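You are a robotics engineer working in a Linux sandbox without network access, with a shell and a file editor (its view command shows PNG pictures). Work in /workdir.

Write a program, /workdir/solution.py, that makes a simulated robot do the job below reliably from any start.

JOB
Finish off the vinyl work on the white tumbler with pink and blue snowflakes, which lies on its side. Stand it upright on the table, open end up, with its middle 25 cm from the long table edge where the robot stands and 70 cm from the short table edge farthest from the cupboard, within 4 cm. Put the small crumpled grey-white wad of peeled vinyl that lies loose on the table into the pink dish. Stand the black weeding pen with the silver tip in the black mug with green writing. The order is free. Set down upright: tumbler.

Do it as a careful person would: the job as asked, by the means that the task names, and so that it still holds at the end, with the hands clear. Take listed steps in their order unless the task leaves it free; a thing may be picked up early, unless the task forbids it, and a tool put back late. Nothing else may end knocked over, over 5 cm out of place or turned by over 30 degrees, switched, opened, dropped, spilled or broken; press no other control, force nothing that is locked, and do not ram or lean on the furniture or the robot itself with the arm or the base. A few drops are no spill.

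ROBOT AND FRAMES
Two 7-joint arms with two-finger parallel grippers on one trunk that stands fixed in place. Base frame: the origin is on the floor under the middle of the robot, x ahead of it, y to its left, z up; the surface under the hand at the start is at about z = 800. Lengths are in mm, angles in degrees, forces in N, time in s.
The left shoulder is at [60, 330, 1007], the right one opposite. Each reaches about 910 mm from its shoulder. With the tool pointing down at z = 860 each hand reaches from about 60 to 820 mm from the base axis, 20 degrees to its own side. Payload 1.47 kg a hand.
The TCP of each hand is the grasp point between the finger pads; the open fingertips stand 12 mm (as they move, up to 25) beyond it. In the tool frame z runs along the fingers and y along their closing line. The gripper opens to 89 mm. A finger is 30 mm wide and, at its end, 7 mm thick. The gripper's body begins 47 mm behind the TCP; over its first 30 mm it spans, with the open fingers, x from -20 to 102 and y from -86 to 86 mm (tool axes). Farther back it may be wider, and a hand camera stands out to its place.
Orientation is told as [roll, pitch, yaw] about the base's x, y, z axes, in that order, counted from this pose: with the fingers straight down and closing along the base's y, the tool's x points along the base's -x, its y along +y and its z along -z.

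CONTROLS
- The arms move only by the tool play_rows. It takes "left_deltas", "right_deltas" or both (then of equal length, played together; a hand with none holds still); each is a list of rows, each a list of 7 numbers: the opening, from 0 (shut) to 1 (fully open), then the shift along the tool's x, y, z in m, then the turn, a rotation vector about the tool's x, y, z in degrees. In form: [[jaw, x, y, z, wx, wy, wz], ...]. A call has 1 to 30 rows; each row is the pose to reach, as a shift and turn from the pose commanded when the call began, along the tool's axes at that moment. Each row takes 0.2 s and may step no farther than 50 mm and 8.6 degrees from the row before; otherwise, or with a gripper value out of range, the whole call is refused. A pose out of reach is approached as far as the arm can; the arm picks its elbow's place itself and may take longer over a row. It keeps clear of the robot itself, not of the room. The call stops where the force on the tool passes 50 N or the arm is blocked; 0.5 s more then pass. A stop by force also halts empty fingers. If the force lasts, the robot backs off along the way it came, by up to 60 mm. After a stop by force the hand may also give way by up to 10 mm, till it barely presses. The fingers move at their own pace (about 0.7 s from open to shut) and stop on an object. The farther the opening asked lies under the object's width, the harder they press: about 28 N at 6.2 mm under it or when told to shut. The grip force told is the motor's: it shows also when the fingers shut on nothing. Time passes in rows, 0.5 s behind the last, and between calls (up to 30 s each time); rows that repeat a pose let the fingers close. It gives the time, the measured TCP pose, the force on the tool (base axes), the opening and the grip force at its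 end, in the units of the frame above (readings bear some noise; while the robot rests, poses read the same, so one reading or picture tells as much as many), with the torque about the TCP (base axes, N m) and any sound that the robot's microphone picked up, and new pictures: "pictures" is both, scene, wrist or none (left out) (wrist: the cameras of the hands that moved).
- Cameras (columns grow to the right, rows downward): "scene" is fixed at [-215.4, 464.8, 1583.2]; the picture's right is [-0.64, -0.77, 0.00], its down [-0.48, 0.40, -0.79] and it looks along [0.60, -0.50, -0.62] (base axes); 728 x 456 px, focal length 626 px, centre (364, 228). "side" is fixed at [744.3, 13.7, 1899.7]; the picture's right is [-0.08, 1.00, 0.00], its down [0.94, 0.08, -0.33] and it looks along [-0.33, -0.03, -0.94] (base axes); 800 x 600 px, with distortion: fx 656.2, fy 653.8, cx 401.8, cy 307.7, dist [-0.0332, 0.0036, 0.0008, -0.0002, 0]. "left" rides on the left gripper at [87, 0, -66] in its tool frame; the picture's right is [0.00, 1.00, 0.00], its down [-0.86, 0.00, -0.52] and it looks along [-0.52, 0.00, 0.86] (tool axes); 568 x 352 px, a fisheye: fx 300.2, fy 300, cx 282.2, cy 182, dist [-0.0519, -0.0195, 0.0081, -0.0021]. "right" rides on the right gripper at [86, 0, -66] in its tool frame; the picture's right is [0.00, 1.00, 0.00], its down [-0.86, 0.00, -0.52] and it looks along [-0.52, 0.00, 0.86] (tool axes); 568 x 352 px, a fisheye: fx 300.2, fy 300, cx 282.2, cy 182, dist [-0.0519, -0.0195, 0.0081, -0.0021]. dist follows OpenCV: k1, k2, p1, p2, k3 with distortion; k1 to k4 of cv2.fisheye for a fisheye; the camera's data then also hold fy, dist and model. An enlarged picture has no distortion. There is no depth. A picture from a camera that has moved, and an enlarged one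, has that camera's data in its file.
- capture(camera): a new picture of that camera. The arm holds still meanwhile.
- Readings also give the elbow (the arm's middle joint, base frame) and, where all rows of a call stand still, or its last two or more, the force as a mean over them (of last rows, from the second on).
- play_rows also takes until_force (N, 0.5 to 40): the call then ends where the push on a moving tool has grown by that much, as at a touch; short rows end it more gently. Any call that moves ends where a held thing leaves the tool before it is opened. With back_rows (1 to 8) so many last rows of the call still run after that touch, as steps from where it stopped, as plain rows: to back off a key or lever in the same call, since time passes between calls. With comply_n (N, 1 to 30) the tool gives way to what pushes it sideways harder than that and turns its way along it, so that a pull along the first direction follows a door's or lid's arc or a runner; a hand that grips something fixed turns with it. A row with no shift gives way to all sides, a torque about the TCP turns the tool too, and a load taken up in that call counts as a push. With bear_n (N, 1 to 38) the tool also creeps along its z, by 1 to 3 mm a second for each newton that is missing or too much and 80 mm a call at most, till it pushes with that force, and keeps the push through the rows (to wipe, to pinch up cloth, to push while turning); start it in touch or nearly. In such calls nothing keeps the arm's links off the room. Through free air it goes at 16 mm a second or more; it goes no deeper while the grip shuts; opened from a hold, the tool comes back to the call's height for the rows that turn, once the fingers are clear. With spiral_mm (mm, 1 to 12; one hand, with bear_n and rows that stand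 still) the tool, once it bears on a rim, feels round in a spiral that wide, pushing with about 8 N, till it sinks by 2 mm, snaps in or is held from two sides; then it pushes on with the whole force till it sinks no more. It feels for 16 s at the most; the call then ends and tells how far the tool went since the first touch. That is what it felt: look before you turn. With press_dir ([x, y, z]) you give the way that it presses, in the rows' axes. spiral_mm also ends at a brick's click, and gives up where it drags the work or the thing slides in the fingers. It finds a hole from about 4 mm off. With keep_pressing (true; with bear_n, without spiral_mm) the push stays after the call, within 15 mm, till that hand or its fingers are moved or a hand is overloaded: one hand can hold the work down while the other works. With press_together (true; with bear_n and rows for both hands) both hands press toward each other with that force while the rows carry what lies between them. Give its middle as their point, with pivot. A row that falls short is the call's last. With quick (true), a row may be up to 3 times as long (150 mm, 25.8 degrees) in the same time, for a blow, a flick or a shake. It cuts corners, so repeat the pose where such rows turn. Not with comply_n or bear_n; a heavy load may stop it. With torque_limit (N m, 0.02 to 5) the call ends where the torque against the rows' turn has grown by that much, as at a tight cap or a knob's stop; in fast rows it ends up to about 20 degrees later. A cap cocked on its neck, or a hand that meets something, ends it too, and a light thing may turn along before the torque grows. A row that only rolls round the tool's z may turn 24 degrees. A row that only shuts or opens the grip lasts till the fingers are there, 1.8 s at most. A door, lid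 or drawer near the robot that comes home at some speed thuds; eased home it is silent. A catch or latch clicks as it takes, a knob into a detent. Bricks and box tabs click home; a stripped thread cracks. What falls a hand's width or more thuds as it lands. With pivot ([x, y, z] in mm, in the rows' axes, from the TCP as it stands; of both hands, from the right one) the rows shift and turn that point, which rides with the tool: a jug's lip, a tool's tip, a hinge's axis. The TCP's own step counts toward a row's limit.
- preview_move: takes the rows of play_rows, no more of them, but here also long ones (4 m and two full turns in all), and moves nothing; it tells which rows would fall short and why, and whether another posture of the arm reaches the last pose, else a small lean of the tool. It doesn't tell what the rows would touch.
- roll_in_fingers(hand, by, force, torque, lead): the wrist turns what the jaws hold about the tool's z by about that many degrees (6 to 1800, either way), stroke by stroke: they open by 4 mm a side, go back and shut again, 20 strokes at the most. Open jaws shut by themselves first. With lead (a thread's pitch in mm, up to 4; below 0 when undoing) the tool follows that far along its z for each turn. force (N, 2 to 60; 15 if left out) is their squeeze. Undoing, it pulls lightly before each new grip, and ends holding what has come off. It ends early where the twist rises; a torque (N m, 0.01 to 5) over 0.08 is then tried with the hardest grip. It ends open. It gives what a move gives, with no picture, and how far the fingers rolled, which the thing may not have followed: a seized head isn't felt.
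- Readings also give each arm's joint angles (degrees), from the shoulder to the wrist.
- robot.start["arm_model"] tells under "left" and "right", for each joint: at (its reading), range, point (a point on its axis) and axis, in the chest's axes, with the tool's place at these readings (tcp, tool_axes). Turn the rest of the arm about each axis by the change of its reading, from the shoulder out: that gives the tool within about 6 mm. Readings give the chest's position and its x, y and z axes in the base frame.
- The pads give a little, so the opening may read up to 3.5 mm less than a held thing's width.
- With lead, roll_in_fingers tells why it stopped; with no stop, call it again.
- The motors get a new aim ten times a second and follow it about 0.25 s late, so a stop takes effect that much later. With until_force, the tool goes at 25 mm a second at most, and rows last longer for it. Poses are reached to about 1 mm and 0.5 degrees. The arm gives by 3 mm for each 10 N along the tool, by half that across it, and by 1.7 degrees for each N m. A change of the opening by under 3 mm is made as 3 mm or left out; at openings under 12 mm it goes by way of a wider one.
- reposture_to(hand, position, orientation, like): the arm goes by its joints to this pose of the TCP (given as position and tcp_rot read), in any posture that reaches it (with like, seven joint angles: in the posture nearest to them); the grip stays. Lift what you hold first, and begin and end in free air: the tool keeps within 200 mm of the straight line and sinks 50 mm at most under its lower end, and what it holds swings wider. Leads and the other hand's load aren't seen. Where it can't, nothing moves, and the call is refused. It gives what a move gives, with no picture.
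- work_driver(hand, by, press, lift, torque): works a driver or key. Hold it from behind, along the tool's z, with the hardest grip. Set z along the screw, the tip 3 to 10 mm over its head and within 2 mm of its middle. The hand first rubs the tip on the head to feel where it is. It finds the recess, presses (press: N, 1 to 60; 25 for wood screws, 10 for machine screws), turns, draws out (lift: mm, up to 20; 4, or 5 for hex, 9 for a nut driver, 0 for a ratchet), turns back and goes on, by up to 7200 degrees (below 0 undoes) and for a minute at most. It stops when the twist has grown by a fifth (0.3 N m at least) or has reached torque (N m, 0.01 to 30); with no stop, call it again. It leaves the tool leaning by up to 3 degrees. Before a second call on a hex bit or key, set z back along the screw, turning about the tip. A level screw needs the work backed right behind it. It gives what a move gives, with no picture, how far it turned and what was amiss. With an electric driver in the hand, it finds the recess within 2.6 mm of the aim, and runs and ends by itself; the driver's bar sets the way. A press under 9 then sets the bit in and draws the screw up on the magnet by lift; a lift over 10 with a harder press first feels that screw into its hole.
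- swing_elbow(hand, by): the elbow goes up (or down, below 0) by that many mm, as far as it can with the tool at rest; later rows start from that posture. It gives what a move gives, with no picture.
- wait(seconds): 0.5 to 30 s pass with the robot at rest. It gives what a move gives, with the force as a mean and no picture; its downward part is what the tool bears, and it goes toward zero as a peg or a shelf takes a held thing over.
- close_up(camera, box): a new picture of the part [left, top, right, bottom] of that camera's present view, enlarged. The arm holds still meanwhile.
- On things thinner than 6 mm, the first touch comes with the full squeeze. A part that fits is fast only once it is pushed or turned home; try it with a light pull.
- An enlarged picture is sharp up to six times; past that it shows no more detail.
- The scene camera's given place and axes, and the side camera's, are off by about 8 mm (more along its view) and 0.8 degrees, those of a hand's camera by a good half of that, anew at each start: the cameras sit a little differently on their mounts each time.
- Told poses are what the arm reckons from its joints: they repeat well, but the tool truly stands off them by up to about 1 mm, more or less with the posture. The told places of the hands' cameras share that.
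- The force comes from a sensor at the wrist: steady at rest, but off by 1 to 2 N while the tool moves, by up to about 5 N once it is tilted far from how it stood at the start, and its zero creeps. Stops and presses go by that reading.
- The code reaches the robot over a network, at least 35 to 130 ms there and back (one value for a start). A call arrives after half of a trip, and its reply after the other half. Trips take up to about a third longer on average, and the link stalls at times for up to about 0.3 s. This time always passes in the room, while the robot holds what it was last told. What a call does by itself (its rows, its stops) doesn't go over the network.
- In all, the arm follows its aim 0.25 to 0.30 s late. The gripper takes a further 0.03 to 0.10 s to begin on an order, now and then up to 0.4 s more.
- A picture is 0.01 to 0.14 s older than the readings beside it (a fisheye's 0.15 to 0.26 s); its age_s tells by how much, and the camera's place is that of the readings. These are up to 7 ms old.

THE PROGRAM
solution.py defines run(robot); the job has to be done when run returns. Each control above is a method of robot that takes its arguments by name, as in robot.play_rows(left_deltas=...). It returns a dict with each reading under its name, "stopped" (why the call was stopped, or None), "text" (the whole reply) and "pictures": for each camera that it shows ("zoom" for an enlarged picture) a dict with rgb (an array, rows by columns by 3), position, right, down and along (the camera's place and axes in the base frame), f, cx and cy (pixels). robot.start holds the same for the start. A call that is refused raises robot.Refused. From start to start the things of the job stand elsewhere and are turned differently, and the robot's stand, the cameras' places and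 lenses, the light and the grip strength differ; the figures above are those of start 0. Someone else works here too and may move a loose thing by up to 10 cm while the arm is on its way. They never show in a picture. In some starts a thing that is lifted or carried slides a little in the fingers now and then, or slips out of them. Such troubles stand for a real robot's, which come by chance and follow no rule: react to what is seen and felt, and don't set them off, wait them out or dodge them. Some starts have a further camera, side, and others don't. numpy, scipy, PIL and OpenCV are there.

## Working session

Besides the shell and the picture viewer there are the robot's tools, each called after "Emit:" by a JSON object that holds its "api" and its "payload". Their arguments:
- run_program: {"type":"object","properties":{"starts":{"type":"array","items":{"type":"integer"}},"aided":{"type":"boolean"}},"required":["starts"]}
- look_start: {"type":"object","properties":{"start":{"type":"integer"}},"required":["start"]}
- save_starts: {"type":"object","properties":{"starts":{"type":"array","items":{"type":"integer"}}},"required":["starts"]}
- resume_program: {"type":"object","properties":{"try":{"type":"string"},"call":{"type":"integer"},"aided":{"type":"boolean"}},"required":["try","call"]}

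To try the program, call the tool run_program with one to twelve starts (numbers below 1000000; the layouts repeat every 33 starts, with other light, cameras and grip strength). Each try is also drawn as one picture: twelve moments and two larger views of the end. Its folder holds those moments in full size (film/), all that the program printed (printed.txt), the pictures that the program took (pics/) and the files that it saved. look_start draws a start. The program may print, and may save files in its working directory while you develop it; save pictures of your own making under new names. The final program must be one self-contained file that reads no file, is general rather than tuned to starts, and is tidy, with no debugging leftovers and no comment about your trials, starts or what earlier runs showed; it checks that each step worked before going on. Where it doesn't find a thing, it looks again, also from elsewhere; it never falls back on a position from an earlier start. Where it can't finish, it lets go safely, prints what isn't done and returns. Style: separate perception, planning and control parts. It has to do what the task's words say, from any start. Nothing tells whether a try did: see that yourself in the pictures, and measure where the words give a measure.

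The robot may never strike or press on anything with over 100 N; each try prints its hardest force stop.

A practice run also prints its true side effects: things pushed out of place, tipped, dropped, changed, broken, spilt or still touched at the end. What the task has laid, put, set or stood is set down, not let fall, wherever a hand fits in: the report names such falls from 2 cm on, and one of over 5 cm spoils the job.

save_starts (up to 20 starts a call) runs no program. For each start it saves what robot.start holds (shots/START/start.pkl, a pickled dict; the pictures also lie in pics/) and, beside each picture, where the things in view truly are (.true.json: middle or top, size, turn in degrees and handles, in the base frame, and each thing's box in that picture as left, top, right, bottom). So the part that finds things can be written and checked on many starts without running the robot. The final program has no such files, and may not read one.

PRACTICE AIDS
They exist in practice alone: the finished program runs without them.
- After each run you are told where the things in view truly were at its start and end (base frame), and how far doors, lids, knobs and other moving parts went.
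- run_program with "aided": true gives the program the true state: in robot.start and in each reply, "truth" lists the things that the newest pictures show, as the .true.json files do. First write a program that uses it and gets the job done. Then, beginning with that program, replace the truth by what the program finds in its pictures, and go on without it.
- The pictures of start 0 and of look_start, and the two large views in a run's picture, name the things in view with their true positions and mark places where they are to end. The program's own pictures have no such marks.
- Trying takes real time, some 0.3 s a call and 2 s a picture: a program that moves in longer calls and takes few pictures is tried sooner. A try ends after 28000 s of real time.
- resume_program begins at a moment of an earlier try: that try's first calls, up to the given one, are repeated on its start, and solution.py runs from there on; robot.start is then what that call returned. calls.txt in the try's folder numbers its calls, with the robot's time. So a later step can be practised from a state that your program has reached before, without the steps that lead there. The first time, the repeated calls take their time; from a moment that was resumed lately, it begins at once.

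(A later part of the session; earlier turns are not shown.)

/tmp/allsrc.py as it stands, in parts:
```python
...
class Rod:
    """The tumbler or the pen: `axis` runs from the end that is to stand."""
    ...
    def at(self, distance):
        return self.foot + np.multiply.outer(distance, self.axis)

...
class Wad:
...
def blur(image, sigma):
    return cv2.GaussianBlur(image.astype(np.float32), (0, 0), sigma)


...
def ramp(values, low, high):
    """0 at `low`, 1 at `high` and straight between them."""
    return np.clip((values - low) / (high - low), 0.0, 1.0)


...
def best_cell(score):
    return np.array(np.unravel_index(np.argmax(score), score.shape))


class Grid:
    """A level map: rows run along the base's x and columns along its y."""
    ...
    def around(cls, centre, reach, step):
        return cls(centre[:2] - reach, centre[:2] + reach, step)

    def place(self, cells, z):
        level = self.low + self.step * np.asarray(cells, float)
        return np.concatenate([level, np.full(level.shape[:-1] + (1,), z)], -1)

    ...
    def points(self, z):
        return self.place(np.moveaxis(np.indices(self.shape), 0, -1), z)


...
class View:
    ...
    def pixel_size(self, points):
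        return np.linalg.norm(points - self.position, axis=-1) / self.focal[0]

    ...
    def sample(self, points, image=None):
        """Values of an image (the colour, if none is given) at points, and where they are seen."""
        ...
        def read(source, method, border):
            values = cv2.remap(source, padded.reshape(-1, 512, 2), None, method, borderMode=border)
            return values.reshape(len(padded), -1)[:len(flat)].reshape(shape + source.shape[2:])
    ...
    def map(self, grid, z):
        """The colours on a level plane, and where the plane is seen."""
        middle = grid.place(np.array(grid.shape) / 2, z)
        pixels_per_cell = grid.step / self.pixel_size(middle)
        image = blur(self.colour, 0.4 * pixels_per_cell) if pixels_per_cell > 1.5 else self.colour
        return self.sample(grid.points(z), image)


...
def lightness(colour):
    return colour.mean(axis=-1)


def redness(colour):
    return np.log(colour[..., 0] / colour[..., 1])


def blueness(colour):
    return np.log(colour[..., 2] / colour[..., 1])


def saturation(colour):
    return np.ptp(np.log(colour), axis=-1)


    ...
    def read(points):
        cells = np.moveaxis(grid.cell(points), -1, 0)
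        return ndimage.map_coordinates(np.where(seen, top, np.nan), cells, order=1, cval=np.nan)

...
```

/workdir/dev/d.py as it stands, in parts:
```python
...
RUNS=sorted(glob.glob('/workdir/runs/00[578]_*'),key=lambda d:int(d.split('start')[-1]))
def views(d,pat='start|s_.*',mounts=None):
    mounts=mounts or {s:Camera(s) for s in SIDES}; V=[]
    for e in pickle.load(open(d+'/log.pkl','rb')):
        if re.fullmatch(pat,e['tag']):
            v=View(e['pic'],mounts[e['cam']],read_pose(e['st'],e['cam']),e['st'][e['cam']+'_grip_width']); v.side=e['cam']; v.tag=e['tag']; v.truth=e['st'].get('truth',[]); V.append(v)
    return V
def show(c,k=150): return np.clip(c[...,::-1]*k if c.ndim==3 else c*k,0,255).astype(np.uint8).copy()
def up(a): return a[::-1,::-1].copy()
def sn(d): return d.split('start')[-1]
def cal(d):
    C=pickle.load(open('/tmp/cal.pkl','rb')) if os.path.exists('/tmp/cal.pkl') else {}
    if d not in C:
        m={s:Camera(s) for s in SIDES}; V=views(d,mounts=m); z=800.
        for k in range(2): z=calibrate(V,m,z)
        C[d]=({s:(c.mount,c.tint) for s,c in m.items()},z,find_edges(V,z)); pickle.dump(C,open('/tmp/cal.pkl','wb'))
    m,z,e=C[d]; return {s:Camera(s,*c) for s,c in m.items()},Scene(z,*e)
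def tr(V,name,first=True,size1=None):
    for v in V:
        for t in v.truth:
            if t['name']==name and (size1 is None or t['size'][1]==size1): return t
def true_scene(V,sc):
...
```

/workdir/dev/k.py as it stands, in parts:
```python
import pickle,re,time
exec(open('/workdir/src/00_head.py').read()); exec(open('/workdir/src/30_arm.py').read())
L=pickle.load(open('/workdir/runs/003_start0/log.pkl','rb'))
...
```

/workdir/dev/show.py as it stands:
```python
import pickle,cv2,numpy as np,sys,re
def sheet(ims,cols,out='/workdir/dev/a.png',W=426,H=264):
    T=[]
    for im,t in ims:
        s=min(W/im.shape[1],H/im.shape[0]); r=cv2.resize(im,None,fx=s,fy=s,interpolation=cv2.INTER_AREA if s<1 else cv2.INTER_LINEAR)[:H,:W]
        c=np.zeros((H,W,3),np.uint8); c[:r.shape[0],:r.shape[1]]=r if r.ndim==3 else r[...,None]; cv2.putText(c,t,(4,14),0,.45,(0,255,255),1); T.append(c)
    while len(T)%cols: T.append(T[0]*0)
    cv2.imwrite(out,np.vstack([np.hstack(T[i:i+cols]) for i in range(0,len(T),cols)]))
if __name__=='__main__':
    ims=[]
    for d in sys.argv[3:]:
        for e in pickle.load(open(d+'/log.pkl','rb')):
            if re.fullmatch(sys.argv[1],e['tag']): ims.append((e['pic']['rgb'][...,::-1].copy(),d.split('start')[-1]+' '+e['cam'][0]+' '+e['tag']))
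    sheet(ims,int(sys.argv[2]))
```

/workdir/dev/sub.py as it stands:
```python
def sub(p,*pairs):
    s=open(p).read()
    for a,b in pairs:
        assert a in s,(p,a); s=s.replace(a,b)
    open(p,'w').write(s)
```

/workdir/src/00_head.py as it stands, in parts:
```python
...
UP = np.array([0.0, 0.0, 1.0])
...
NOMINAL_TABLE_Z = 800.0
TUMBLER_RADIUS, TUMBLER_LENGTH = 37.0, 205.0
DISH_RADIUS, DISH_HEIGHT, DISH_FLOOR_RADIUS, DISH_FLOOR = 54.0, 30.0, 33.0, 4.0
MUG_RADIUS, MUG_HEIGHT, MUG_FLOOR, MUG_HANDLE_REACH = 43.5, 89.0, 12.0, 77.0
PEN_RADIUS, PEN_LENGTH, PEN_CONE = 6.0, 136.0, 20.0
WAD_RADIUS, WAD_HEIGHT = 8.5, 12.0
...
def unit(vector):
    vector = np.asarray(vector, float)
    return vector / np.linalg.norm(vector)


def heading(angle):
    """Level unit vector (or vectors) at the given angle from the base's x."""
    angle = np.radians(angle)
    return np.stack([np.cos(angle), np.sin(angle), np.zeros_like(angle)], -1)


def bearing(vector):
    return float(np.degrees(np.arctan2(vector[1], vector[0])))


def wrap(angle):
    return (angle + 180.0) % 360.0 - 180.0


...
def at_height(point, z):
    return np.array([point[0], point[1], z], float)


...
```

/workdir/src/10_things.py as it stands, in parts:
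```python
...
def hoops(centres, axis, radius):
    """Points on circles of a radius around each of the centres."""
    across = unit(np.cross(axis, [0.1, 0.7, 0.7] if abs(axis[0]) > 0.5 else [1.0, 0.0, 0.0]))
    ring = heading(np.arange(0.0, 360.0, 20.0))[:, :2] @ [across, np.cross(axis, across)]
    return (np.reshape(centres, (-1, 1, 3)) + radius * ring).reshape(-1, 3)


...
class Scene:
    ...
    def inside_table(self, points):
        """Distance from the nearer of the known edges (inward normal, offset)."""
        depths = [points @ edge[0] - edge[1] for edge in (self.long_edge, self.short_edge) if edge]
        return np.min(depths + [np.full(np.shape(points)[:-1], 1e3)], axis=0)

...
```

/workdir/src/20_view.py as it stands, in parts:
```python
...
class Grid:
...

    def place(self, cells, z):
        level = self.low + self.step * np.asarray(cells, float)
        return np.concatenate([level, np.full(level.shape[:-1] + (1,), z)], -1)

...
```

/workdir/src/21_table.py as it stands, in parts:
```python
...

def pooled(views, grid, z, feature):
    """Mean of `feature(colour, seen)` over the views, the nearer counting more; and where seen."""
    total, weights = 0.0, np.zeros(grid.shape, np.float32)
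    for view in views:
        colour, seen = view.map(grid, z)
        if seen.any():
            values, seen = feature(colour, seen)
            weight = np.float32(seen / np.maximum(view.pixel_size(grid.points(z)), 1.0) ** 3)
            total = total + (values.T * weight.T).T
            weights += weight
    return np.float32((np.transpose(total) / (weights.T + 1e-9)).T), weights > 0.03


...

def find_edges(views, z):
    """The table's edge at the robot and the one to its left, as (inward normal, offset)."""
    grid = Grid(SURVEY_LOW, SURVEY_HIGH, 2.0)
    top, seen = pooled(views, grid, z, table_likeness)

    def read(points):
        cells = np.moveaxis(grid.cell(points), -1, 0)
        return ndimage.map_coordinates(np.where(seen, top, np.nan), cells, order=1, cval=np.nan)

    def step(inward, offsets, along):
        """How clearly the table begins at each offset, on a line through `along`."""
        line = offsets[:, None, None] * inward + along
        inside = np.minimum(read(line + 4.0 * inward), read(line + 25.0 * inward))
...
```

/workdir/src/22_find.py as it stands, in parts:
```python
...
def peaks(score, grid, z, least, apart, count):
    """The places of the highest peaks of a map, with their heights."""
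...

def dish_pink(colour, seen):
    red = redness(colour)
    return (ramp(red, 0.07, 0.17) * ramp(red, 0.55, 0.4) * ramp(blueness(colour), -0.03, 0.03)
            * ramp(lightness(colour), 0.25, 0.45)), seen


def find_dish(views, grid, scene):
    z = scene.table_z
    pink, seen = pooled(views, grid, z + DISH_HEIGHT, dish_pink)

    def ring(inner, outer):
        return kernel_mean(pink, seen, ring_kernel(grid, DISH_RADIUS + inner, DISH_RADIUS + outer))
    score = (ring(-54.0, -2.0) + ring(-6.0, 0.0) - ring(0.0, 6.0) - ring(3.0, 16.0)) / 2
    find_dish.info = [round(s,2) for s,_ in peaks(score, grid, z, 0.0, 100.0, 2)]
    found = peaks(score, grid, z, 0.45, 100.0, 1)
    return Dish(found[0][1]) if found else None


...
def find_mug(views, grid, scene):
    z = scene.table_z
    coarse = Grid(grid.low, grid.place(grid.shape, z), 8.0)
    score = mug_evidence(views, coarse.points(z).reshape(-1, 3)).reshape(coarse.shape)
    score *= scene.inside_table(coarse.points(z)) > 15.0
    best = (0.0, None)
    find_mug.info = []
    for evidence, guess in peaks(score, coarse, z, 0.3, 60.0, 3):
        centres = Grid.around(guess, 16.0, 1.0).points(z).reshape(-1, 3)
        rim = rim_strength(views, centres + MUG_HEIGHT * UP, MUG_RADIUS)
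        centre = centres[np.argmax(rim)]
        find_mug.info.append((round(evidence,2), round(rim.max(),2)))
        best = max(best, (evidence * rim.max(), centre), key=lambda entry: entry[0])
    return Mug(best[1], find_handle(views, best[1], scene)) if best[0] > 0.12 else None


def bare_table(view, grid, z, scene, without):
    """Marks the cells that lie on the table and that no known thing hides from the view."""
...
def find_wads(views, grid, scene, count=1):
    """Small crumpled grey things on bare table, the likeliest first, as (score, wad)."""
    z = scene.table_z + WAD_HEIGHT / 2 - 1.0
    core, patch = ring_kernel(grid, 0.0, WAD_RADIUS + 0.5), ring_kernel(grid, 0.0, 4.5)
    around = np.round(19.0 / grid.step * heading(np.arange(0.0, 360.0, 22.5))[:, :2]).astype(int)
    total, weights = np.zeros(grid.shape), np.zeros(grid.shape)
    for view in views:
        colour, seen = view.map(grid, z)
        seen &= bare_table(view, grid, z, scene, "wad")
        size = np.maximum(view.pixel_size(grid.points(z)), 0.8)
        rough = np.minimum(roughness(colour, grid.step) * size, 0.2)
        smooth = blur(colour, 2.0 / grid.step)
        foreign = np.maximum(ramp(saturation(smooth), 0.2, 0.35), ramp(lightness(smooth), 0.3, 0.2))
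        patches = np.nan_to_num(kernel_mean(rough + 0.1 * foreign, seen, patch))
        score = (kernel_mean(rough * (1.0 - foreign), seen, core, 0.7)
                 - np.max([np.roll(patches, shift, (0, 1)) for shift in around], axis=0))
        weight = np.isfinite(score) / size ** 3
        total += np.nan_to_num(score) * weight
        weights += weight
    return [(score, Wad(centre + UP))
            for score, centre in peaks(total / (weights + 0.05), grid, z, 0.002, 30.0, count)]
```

View /workdir/dev/a.png

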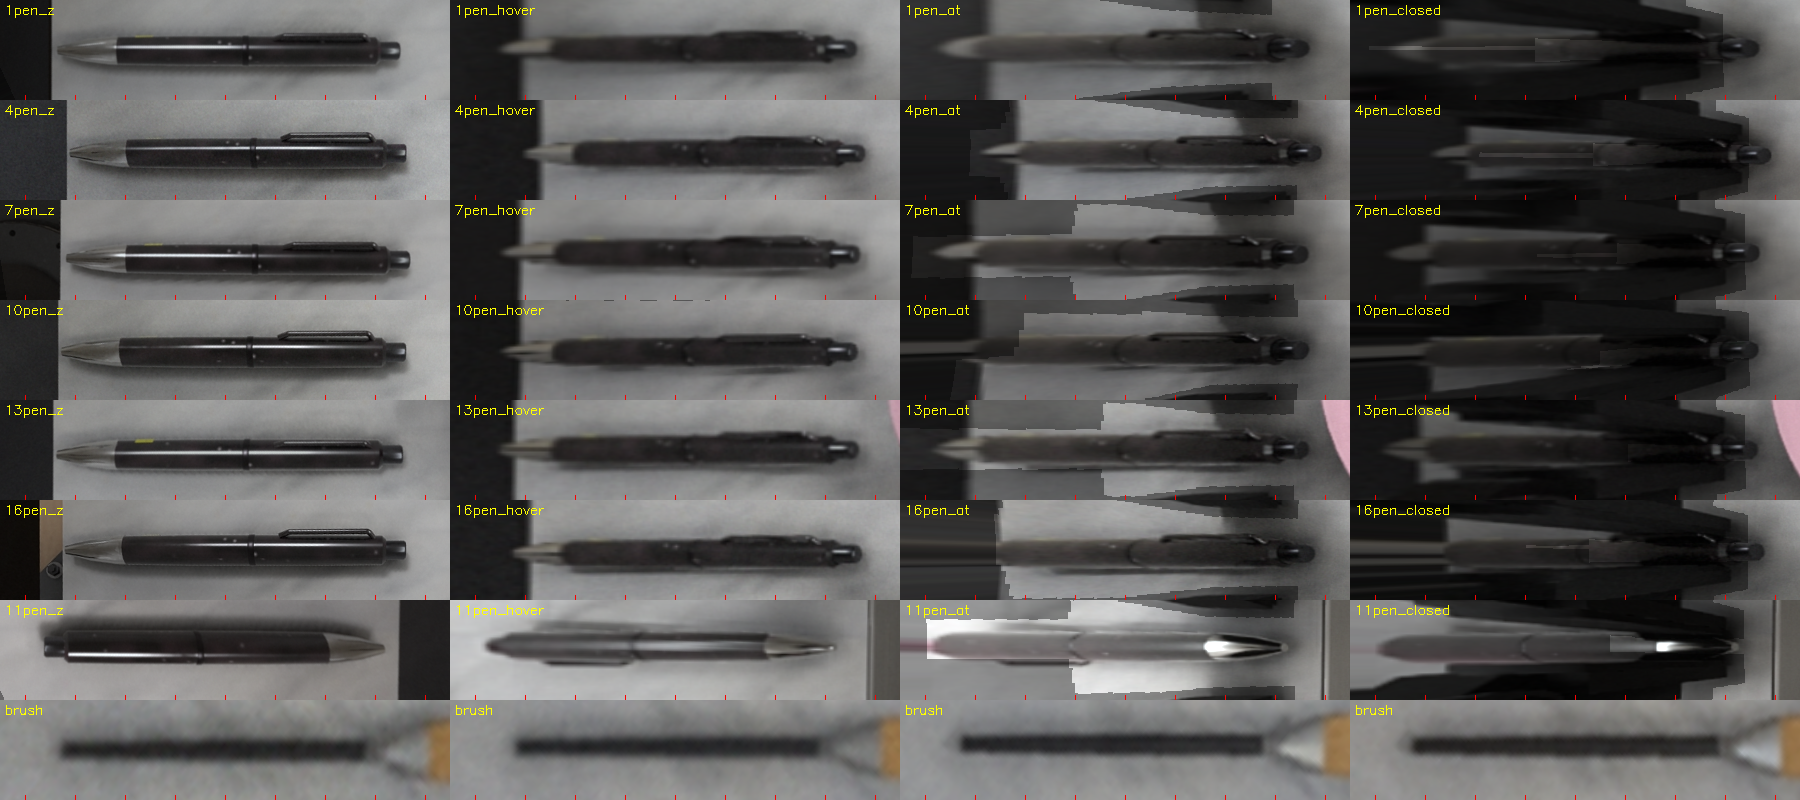

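```bash
cd /workdir; cat > /tmp/t.py <<'E'
exec(open('/workdir/dev/d.py').read())
ims=[]
for d in RUNS:
    m,sc=cal(d); V=views(d,'tend_z|topen_z|lost2_z',m)
    for v in V[1:] if '008' in d else V[2:]+V[1:2]: ims.append((show(v.colour),sn(d)+v.tag))
print(len(ims))
sheet(ims,7,W=250,H=250)
E
python3 /tmp/t.py 2>&1 | sed 's/np.float64//g;s/array//g'
```

```text
15
```

View /workdir/dev/a.png

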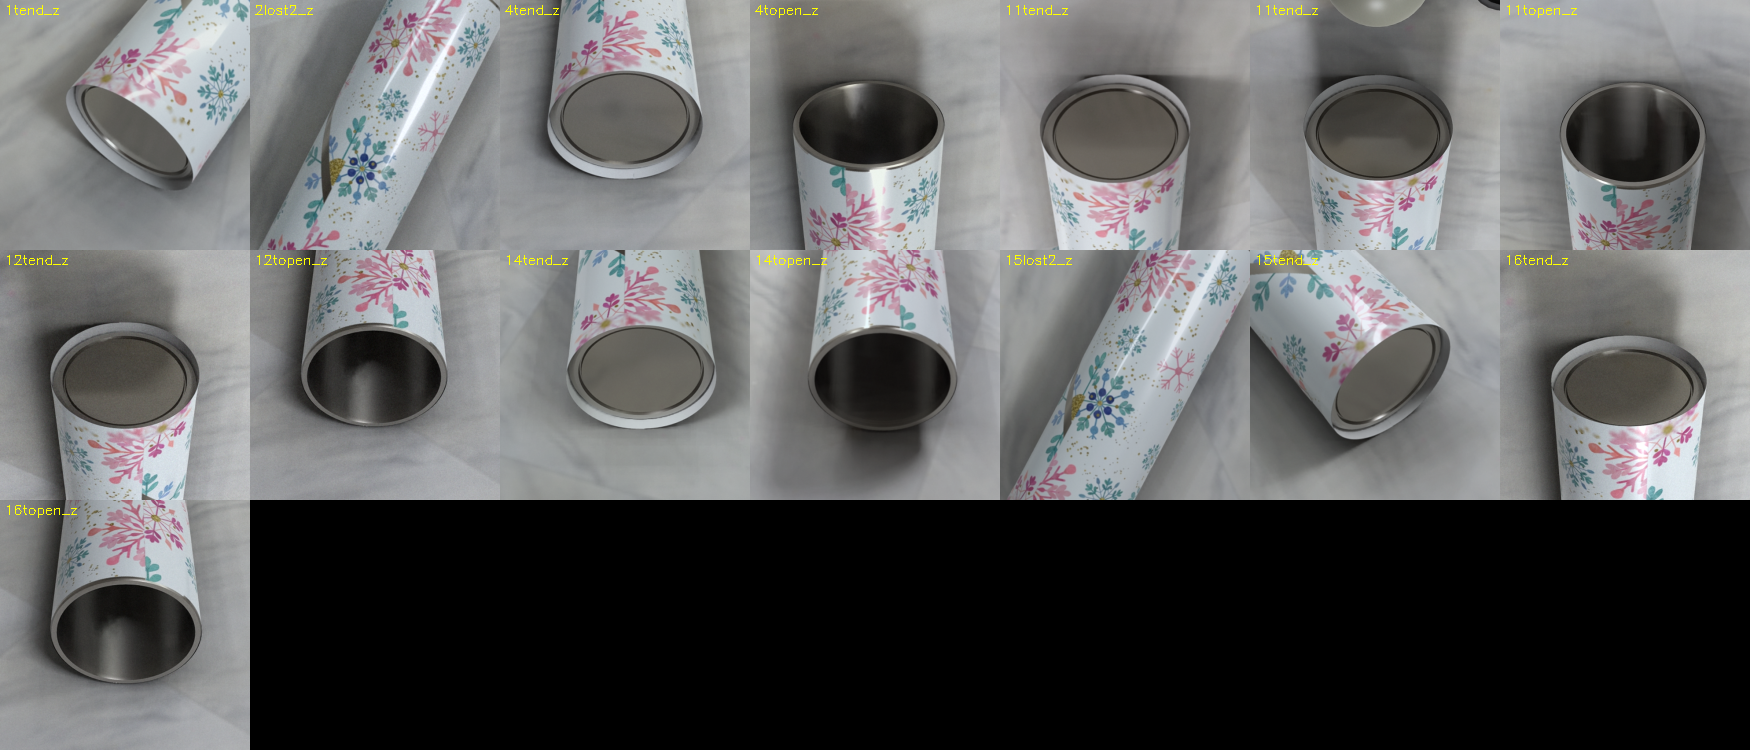

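```bash
cd /workdir; cat > src/23_rods.py <<'E'
def match_shape(values, seen, grid, z, shape, angles):
    """The best place of a level shape, as (likeness, contrast, centre, angle).

    `shape(along, across)` gives the expected values and the weight of each cell.
    """
    size = int(shape.reach / grid.step)
    offsets = np.moveaxis(np.indices((2 * size + 1,) * 2) - size, 0, -1) * grid.step
    seen = np.float32(seen)
    values = np.float32(values) * seen

    def spread(image, kernel):
        return cv2.filter2D(image, -1, np.float32(kernel), borderType=cv2.BORDER_CONSTANT)
    best = (0.0, 0.0, None, None)
    for angle in angles:
        model, weight = shape(offsets @ heading(angle)[:2], offsets @ heading(angle + 90.0)[:2])
        weight = weight / weight.sum()
        share = spread(seen, weight) + 1e-6
        mean, model_mean = spread(values, weight) / share, spread(seen, weight * model) / share
        both = spread(values, weight * model) / share - mean * model_mean
        variance = spread(values ** 2, weight) / share - mean ** 2
        model_variance = np.maximum(spread(seen, weight * model ** 2) / share - model_mean ** 2, 1e-3)
        likeness = both / np.sqrt((np.abs(variance) + 0.005) * model_variance) * ramp(share, 0.4, 0.7)
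        cell = tuple(best_cell(likeness))
        if likeness[cell] > best[0]:
            best = (float(likeness[cell]), float(both[cell] / model_variance[cell]),
                    grid.place(cell, z), float(angle))
    return best


def pen_shape(along, across):
    """The pen's darkness from above, with the tip toward negative `along`."""
    from_tip, across = along + PEN_LENGTH / 2, np.abs(across)
    radius = np.interp(from_tip, [-1, 0, 12, PEN_CONE, 126, 128, PEN_LENGTH - 1, PEN_LENGTH + 1],
                       [-2, 1.2, 4.2, PEN_RADIUS, PEN_RADIUS, 4, 4, -2])
    shade = np.interp(from_tip, [PEN_CONE - 1, PEN_CONE + 1], [0.45, 1.0])
    clip = (from_tip > 85.0) & (from_tip < 127.0) & (across > PEN_RADIUS) & (across < 11.0)
    weight = (across < 16.0) & (np.abs(along) < PEN_LENGTH / 2 + 16.0) & ~clip
    return shade * ramp(across, radius + 1.0, radius - 1.0), weight * (1.0 + 2.0 * (np.abs(along) > 42.0))


pen_shape.reach = PEN_LENGTH / 2 + 18.0


def find_pen(views, grid, scene):
    z = scene.table_z + PEN_RADIUS

    def blackness(view):
        colour, seen = view.map(grid, z)
        return (np.clip(-np.log(lightness(colour)), 0.0, 1.4),
                seen & bare_table(view, grid, z, scene, "pen"))
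    values, seen = pooled(views, grid, z, blackness)
    _, _, centre, angle = match_shape(values, seen, grid, z, pen_shape, range(0, 360, 5))
    if centre is None:
        return None
    turns = angle + np.arange(-4.0, 4.1, 0.5)
    fits = [match_shape(values, seen, grid, z, pen_shape, turns + flip) for flip in (0.0, 180.0)]
    likeness, contrast, centre, angle = max(fits, key=lambda fit: fit[0])
    find_pen.info = (likeness, min(f[0] for f in fits), contrast)
    if likeness < 0.6 or contrast < 0.3:
        return None
    return Rod(centre - PEN_LENGTH / 2 * heading(angle), heading(angle), PEN_LENGTH, PEN_RADIUS)


def tumbler_shape(along, across):
    inside = ramp(np.abs(across), 36.0, 26.0) * ramp(np.abs(along), 110.0, 95.0)
    return inside, 1.0 * ((np.abs(across) < 70.0) & (np.abs(along) < 135.0))


tumbler_shape.reach = 150.0


def snowflakes(colour, step):
    """High where small pink and blue-green marks lie on white."""
    red = redness(blur(colour, 1.0))
    white = ramp(lightness(colour), 0.55, 0.8) * ramp(saturation(colour), 0.16, 0.08)
    near_white = ramp(blur(white, 4.0 / step), 0.05, 0.25) * ramp(lightness(colour), 0.35, 0.55)
    speckle = np.abs(blur(red, 0.6 / step) - blur(red, 3.0 / step))
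    return ramp(blur(np.minimum(speckle, 0.05) * near_white, 5.0 / step), 0.003, 0.014)


def edge_strength(view, points, normals):
    """Mean sharpness, along the last axis, of the picture's edges across an outline."""
    size = float(view.pixel_size(points.reshape(-1, 3).mean(axis=0)))
    image, gap = blur(np.log(view.colour), max(0.5, 0.6 / size)), max(1.0, 0.8 * size)
    inner, seen = view.sample(points - gap * normals, image)
    outer, _ = view.sample(points + gap * normals, image)
    step = np.tanh(np.abs(lightness(inner - outer)) / 0.12)
    return np.where(seen, step, 0.2).mean(axis=-1) / max(size, 0.8) ** 2


def flank_points(view, centres, axis):
    """Points on the two lines along which the view grazes a tumbler, and their normals."""
    toward = view.position - centres
    toward -= (toward @ axis)[:, None] * axis
    distance = np.linalg.norm(toward, axis=-1, keepdims=True)
    toward, share = toward / distance, np.minimum(TUMBLER_RADIUS / distance, 0.95)
    sideways = np.sqrt(1.0 - share ** 2) * np.cross(axis, toward)
    along = np.linspace(-85.0, 85.0, 24)[:, None] * axis
    normals = np.stack([share * toward + sideways, share * toward - sideways], 1)[:, :, None]
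    return centres[:, None, None] + TUMBLER_RADIUS * normals + along, normals


def fit_lying_tumbler(views, centre, angle):
    """Moves a guess onto the tumbler's flanks and then between its ends."""
    for turns, shifts in ((np.arange(-9.0, 9.1, 1.0), np.arange(-18.0, 18.1, 1.0)),
                          (np.arange(-1.0, 1.1, 0.25), np.arange(-1.5, 1.6, 0.5))):
        places = [centre + shifts[:, None] * heading(angle + turn + 90.0) for turn in turns]
        score = np.array([sum(edge_strength(view, *flank_points(view, centres, heading(angle + turn)))
                              .sum(axis=-1) for view in views)
                          for turn, centres in zip(turns, places)])
        turn, shift = best_cell(score)
        centre, angle = places[turn][shift], angle + turns[turn]
    fit_lying_tumbler.info = score.max() / 2 / sum(1/max(v.pixel_size(centre),.8)**2 for v in views)
    axis, arc = heading(angle), np.radians(np.linspace(-55.0, 55.0, 23))[:, None]
    arc = TUMBLER_RADIUS * (np.cos(arc) * UP + np.sin(arc) * heading(angle + 90.0))
    shifts = np.arange(-30.0, 30.1, 1.0)
    ends = [centre + (shifts[:, None, None] + sign * TUMBLER_WRAP / 2) * axis + arc for sign in (-1, 1)]
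    score = sum(ndimage.gaussian_filter1d(edge_strength(view, end, axis), 1.0)
                for view in views for end in ends)
    return centre + shifts[np.argmax(score)] * axis, axis


def find_lying_tumbler(views, grid, scene):
    """The tumbler where it lies, with either end as its foot."""
    z = scene.table_z + 1.6 * TUMBLER_RADIUS

    def pattern(view):
        colour, seen = view.map(grid, z)
        return snowflakes(colour, grid.step), seen
    values, seen = pooled(views, grid, z, pattern)
    likeness, contrast, centre, angle = match_shape(
        values, seen & (scene.inside_table(grid.points(z)) > 0.0), grid, z, tumbler_shape,
        range(0, 180, 4))
    find_lying_tumbler.info = (likeness, contrast, centre, angle, values)
    if likeness < 0.55 or contrast < 0.25:
        return None
    centre = at_height(centre, scene.table_z + TUMBLER_RADIUS)
    near = sorted((view for view in views if view.sample(centre[None])[1][0]),
                  key=lambda view: view.pixel_size(centre))[:4]
    centre, axis = fit_lying_tumbler(near or views, centre, angle)
    return Rod(centre - TUMBLER_WRAP / 2 * axis, axis, TUMBLER_WRAP, TUMBLER_RADIUS)


def foot_is_open(view, tumbler):
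    """Whether a view of the foot shows the dark inside (True), the bottom (False) or neither."""
    toward = unit(view.position - tumbler.foot)
    if toward @ tumbler.axis > -0.45:
        return None
    middle = tumbler.at(5.0)
    colour, seen = view.sample(np.vstack([hoops(middle, tumbler.axis, r) for r in (6, 12, 16, 20)]))
    low, high = np.percentile(lightness(colour), [20, 85])
    foot_is_open.info = (low, high)
    if seen.mean() < 0.8 or np.median(saturation(colour)) > 0.35:
        return None
    if low < 0.24:
        return True
    return False if low > 0.32 and high < 1.6 * low else None
E
python3 - <<'E'
import sys; sys.path.insert(0,'/workdir/dev')
from sub import sub
sub('/workdir/src/00_head.py',("TUMBLER_RADIUS, TUMBLER_LENGTH = 37.0, 205.0","TUMBLER_RADIUS, TUMBLER_LENGTH = 37.0, 205.0\nTUMBLER_WRAP = 213.0  # with the vinyl that stands over its bottom"),("6.0, 136.0, 20.0","6.0, 137.0, 24.0"))
s=open('/workdir/src/21_table.py').read()
a=s.index('def pooled'); b=s.index('def find_edges')
s=s[:a]+'''def pooled(views, grid, z, feature):
    """Mean of the maps `feature(view)` gives, nearer views counting more; and where it is seen."""
    total, weights = np.zeros(grid.shape), np.zeros(grid.shape)
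    for view in views:
        values, seen = feature(view)
        weight = seen / np.maximum(view.pixel_size(grid.points(z)), 0.8) ** 3
        total += np.where(seen, values, 0.0) * weight
        weights += weight
    return np.float32(total / (weights + 1e-9)), weights > 0.03


'''+s[b:]
s=s.replace("""    top, seen = pooled(views, grid, z, table_likeness)
""","""
    def stone(view):
        colour, seen = view.map(grid, z)
        warmth = np.log(colour[..., 0] / colour[..., 2])
        return ramp(lightness(colour), 0.35, 0.85) * ramp(warmth, 0.4, 0.1), seen
    top, seen = pooled(views, grid, z, stone)
""")
open('/workdir/src/21_table.py','w').write(s)
sub('/workdir/src/22_find.py',('''def dish_pink(colour, seen):
    red = redness(colour)
    return (ramp(red, 0.07, 0.17) * ramp(red, 0.55, 0.4) * ramp(blueness(colour), -0.03, 0.03)
            * ramp(lightness(colour), 0.25, 0.45)), seen


''',''),("""    pink, seen = pooled(views, grid, z + DISH_HEIGHT, dish_pink)
""","""
    def pale_pink(view):
        colour, seen = view.map(grid, z + DISH_HEIGHT)
        red = redness(colour)
        return (ramp(red, 0.07, 0.17) * ramp(red, 0.55, 0.4) * ramp(blueness(colour), -0.03, 0.03)
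                * ramp(lightness(colour), 0.25, 0.45)), seen
    pink, seen = pooled(views, grid, z + DISH_HEIGHT, pale_pink)
"""),
("""    total, weights = np.zeros(grid.shape), np.zeros(grid.shape)
    for view in views:
        colour, seen = view.map(grid, z)
        seen &= bare""","""
    def crumpled(view):
        colour, seen = view.map(grid, z)
        seen &= bare"""),
("""        weight = np.isfinite(score) / size ** 3
        total += np.nan_to_num(score) * weight
        weights += weight
    return [(score, Wad(centre + UP))
            for score, centre in peaks(total / (weights + 0.05), grid, z, 0.002, 30.0, count)]""","""        return score, np.isfinite(score)
    score, seen = pooled(views, grid, z, crumpled)
    return [(height, Wad(centre + UP))
            for height, centre in peaks(score * seen, grid, z, 0.02, 30.0, count)]"""))
E
cat > /tmp/t.py <<'E'
exec(open('/workdir/dev/d.py').read())
np.set_printoptions(precision=2)
def err(p,t,half): 
    a=heading(t['yaw']+90.); e=p.at(half)-t['centre']; return np.array([e@a,e@np.cross(UP,a),wrap(bearing(p.axis)-t['yaw']-90)]).round(1)
for d in RUNS:
    m,sc=cal(d); V=views(d,mounts=m); true_scene(V,sc); t0=time.time()
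    p=find_pen(V,G,sc); print(sn(d),p and err(p,tr(V,'weeding pen'),65),np.array(find_pen.info),round(time.time()-t0,1),end=' | ')
    for W in views(d,'pen_z|pen_hover',m):
        t=tr([W],'weeding pen'); p=find_pen([W],Grid.around(np.array(t['centre']),170,1.),sc); print(p and err(p,t,65),np.array(find_pen.info),end=' | ')
    print(round(time.time()-t0,1))
E
python3 /tmp/t.py 2>&1 | sed 's/np.float64//g;s/array//g'
```

```text
0 [0.5 1.  0. ] [0.92 0.86 0.92] 7.5 | [-1.5  2.   0.5] [0.89 0.8  1.02] | [ 2.5  1.  -0.5] [0.91 0.89 1.1 ] | 16.6
1 [-1.5  1.   0. ] [0.93 0.88 0.99] 6.5 | [-2.5  1.1 -1. ] [0.88 0.78 1.04] | [ 0.5  0.  -0.5] [0.9  0.87 1.08] | 15.7
2 [0.5 1.  0. ] [0.93 0.85 0.96] 6.6 | [-1.5  2.  -0.5] [0.88 0.81 1.03] | [ 1.5  1.  -0.5] [0.92 0.89 1.19] | 15.5
3 [-1.5  1.  -0.5] [0.92 0.85 0.86] 7.3 | [-2.5 -0.   0.5] [0.88 0.79 1.02] | [ 0.5  0.  -0.5] [0.92 0.89 1.1 ] | 16.0
4 [0.5 1.  0. ] [0.91 0.85 0.93] 6.8 | [ 0.5  1.  -0.5] [0.85 0.77 1.03] | [ 0.5  2.  -0.5] [0.92 0.9  1.13] | 17.0
5 [-1.5  1.   0. ] [0.92 0.87 0.97] 7.5 | [ 1.5  1.1 -1. ] [0.85 0.77 1.03] | [-0.5  0.  -0.5] [0.92 0.89 1.12] | 18.4
6 [-1.5  1.   0. ] [0.92 0.86 0.9 ] 7.0 | [-0.5 -0.9 -1. ] [0.85 0.77 1.  ] | [ 1.5  0.  -0.5] [0.91 0.88 1.12] | 16.3
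7 [0.5 1.  0. ] [0.91 0.84 0.83] 7.4 | [ 0.5  4.  -0.5] [0.89 0.79 1.11] | [2.5 1.  0.5] [0.92 0.89 1.14] | 16.6
8 [0.5 3.  0. ] [0.9  0.83 0.88] 6.9 | [-0.5  0.  -0.5] [0.86 0.79 1.03] | [ 1.5  1.  -0.5] [0.92 0.89 1.15] | 16.2
9 [ 0.5  1.  -0.5] [0.91 0.84 0.89] 6.8 | [ 0.5  0.1 -1. ] [0.87 0.78 1.03] | [ 2.5  0.  -0.5] [0.92 0.89 1.12] | 15.8
10 [-1.5  3.   0. ] [0.9  0.84 0.97] 6.7 | [-0.5  2.  -0.5] [0.87 0.79 1.06] | [ 1.5  1.  -0.5] [0.92 0.88 1.12] | 15.2
11 [-1.5  1.   0. ] [0.92 0.85 0.91] 7.0 | [-0.5  1.  -0.5] [0.85 0.79 1.05] | [0.5 1.  0.5] [0.91 0.88 1.14] | [   0.6   -3.  -178.5] [0.86 0.83 1.14] | [-12.5  -2.1  -0.5] [0.76 0.75 0.61] | 24.4
12 [-1.5  1.   0. ] [0.91 0.84 0.92] 7.0 | [-1.5  1.   0.5] [0.88 0.8  1.03] | [0.5 0.  0. ] [0.92 0.9  1.13] | 15.4
13 [ 0.5  1.  -0.5] [0.93 0.86 0.86] 6.6 | [-1.5  1.  -0.5] [0.88 0.8  1.  ] | [ 3.5  0.  -0.5] [0.92 0.9  1.12] | 16.3
14 [-1.5  3.   0. ] [0.92 0.86 0.94] 6.9 | [ 0.5  2.1 -1. ] [0.87 0.79 1.05] | [ 0.5  1.  -0.5] [0.92 0.89 1.1 ] | 15.5
15 [-1.5  1.   0. ] [0.93 0.86 0.9 ] 6.6 | [-4.5  1.1 -1. ] [0.88 0.79 1.09] | [ 0.5  0.  -0.5] [0.91 0.88 1.12] | 15.0
16 [0.5 1.  0. ] [0.92 0.84 0.95] 6.4 | [-0.5  1.1 -1. ] [0.85 0.78 1.07] | [ 1.5  2.  -0.5] [0.93 0.9  1.18] | 14.7
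```

```bash
cd /workdir; python3 - <<'E'
s=open('/workdir/src/23_rods.py').read()
a=s.index('def find_pen'); b=s.index('def tumbler_shape')
s=s[:a]+'''def find_pen(views, grid, scene):
    z = scene.table_z + PEN_RADIUS

    def blackness_map(grid):
        def blackness(view):
            colour, seen = view.map(grid, z)
            return (np.clip(-np.log(lightness(colour)), 0.0, 1.4),
                    seen & bare_table(view, grid, z, scene, "pen"))
        return (*pooled(views, grid, z, blackness), grid, z)
    _, _, centre, angle = match_shape(*blackness_map(grid.coarser(2.0)), pen_shape, range(0, 180, 5))
    if centre is None:
        return None
    fine, turns = blackness_map(Grid.around(centre, 105.0, 1.0)), angle + np.arange(-4.0, 4.1, 1.0)
    fits = [match_shape(*fine, pen_shape, turns + flip) for flip in (0.0, 180.0)]
    likeness, contrast, centre, angle = max(fits, key=lambda fit: fit[0])
    find_pen.info = (likeness, min(f[0] for f in fits), contrast)
    if likeness < 0.6 or contrast < 0.3:
        return None
    return Rod(centre - PEN_LENGTH / 2 * heading(angle), heading(angle), PEN_LENGTH, PEN_RADIUS)


'''+s[b:]
s=s.replace("""    z = scene.table_z + 1.6 * TUMBLER_RADIUS
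""","""    z, grid = scene.table_z + 1.6 * TUMBLER_RADIUS, grid.coarser(2.0)
""")
open('/workdir/src/23_rods.py','w').write(s)
import sys; sys.path.insert(0,'/workdir/dev')
from sub import sub
sub('/workdir/src/20_view.py',("    def place(self, cells, z):",'''    def coarser(self, step):
        return Grid(self.low, self.place(np.subtract(self.shape, 1), 0.0), step)

    def place(self, cells, z):'''))
sub('/workdir/src/22_find.py',("Grid(grid.low, grid.place(grid.shape, z), 8.0)","grid.coarser(8.0)"))
E
cat > /tmp/t.py <<'E'
exec(open('/workdir/dev/d.py').read())
np.set_printoptions(precision=2)
def err(p,t): 
    a=heading(t['yaw']+90.); e=p.centre-t['centre']; return np.array([e@a,e@np.cross(UP,a),wrap(2*(bearing(p.axis)-t['yaw']-90))/2]).round(1)
ims=[]
for d in RUNS:
    m,sc=cal(d); V=views(d,mounts=m); t0=time.time()
    p=find_lying_tumbler(V,G,sc); print(sn(d),p and err(p,tr(V,'snowflake tumbler')),np.array(find_lying_tumbler.info[:2]+(fit_lying_tumbler.info,)),end=' | ')
    if sn(d) in('4','9'): ims.append((up(show(find_lying_tumbler.info[4],250)),sn(d)))
    for W in views(d,'tumbler_z|tumbler_hover',m)[-2:]:
        t=tr([W],'snowflake tumbler'); p=find_lying_tumbler([W],Grid.around(np.array(t['centre']),220,1.),sc); print(W.tag[8],p and err(p,t),np.array(find_lying_tumbler.info[:2]+(fit_lying_tumbler.info,)),end=' | ')
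        if sn(d) in('4','9'): ims.append((up(show(find_lying_tumbler.info[4],250)),W.tag))
    for W in views(d,'tend_z|topen_z',m):
        t=tr([W],'snowflake tumbler'); a=heading(t['yaw']+90.)*(1 if W.tag=='tend_z' else -1); foot_is_open.info=(0,0)
        print(W.tag[1],foot_is_open(W,Rod(np.array(t['centre'])-a*(111 if W.tag=='tend_z' else 102),a,213,37)),np.array(foot_is_open.info),end='')
    print(' ',round(time.time()-t0,1))
sheet(ims,3,W=560,H=310)
E
python3 /tmp/t.py 2>&1 | sed 's/np.float64//g;s/array//g'
```

```text
0 [-1.9  0.6  0.5] [0.72 0.45 0.81] | z [-3.2 -0.2  0.5] [0.82 0.75 0.98] | h [-3.9 -0.2  0.5] [0.75 0.64 0.84] | e None [0 0]  6.7
1 [-2.9 -1.5  0.2] [0.73 0.43 0.73] | z [-8.5 -1.7  0.5] [0.82 0.76 0.98] | h [-5.6 -2.2  0.5] [0.77 0.67 0.86] | e None [0 0]  6.2
2 [-2.1 -0.2  0.2] [0.71 0.41 0.72] | z [-2.6 -0.9  0.5] [0.83 0.77 0.99] | h [-4.3 -0.9  0.5] [0.78 0.67 0.86] | e False [0.54 0.59]  6.3
3 [-3.  -1.5  0.2] [0.71 0.41 0.74] | z [-7.5 -2.1  0.5] [0.82 0.76 0.97] | h [-7.8 -1.5  0.8] [0.78 0.68 0.85] | e None [0 0]  7.7
4 [-2.5  2.2  0.2] [0.83 0.54 0.71] | z [-3.1 -1.   0.8] [0.83 0.78 0.97] | h [-5.6 -0.2  0.5] [0.77 0.67 0.77] | e False [0.64 0.67]o True [0.14 0.24]  6.5
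5 [-1.8  0.1  0.8] [0.72 0.44 0.76] | z [-3.5 -1.1  0.5] [0.83 0.77 0.98] | h [-5.2 -1.1  0.8] [0.8  0.72 0.88] | e None [0 0]  6.3
6 [-2.6 -1.3  0.2] [0.81 0.51 0.79] | z [-7.8 -3.5  0.5] [0.82 0.76 0.97] | h [-2.2 -1.6  0.5] [0.77 0.68 0.88] | e False [0.57 0.67]  7.4
7 [-252.6  514.6   23.8] [0.7  0.34 0.47] | z [-8.5 -0.6  0.8] [0.83 0.77 0.98] | h [-4.6  0.1  0.8] [0.8  0.73 0.9 ] | e False [0.56 0.61]  7.1
8 [-0.9  0.1  0.2] [0.72 0.4  0.76] | z [-8.5 -0.7  0.5] [0.83 0.77 0.99] | h [-6.3 -0.9  0.5] [0.8  0.73 0.92] | e False [0.59 0.63]  6.3
9 [-1.  -1.5  0.2] [0.69 0.35 0.75] | z [-5.5 -0.6  0.5] [0.82 0.75 0.97] | h [-38.9  -0.4   0.2] [0.8  0.71 0.89] | e False [0.58 0.63]  6.6
10 [-4.5  0.1  0.5] [0.83 0.58 0.85] | z [-5.7 -0.3 -0.2] [0.79 0.71 0.98] | h [-6.3 -0.4 -0.2] [0.73 0.6  0.86] | e False [0.55 0.63]  8.1
11 [-3.5  0.2  0.5] [0.8  0.52 0.8 ] | z [-5.  -1.9  0.2] [0.84 0.81 0.93] | h [-3.7 -0.4  0. ] [0.8  0.73 0.87] | e False [0.55 0.6 ]e False [0.4  0.57]o True [0.19 0.38]  6.7
12 [-3.5  0.2 -0.5] [0.81 0.53 0.84] | z [-3.7 -0.2 -0.5] [0.85 0.8  0.98] | h [-1.  -1.3 -0.5] [0.79 0.71 0.85] | e False [0.55 0.63]e False [0.44 0.56]o True [0.13 0.46]  7.0
13 [-2.6 -1.3  0.5] [0.8  0.51 0.85] | z [-3.5 -1.6  0.5] [0.83 0.76 0.98] | h [-0.7 -1.4  0.5] [0.8  0.71 0.88] | e False [0.57 0.62]  7.0
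14 [-3.5  0.2  0.5] [0.77 0.47 0.75] | z [-6.8  1.3 -0.5] [0.81 0.74 0.96] | h [-4.6 -0.4 -0.5] [0.78 0.7  0.79] | e False [0.54 0.62]e False [0.65 0.68]o True [0.12 0.17]  7.2
15 [-1.5 -1.9  0.8] [0.7  0.38 0.72] | z [-5.6 -3.2  0.5] [0.82 0.76 0.98] | h [-7.2 -2.1  0.5] [0.78 0.71 0.88] | e False [0.57 0.62]  7.5
16 [-1.7  0.9  0.5] [0.81 0.55 0.83] | z [-4.5 -0.7 -0.2] [0.85 0.81 0.98] | h [-4.6 -1.1 -0.2] [0.79 0.71 0.81] | e False [0.58 0.64]e False [0.47 0.51]o True [0.14 0.48]  6.8
```

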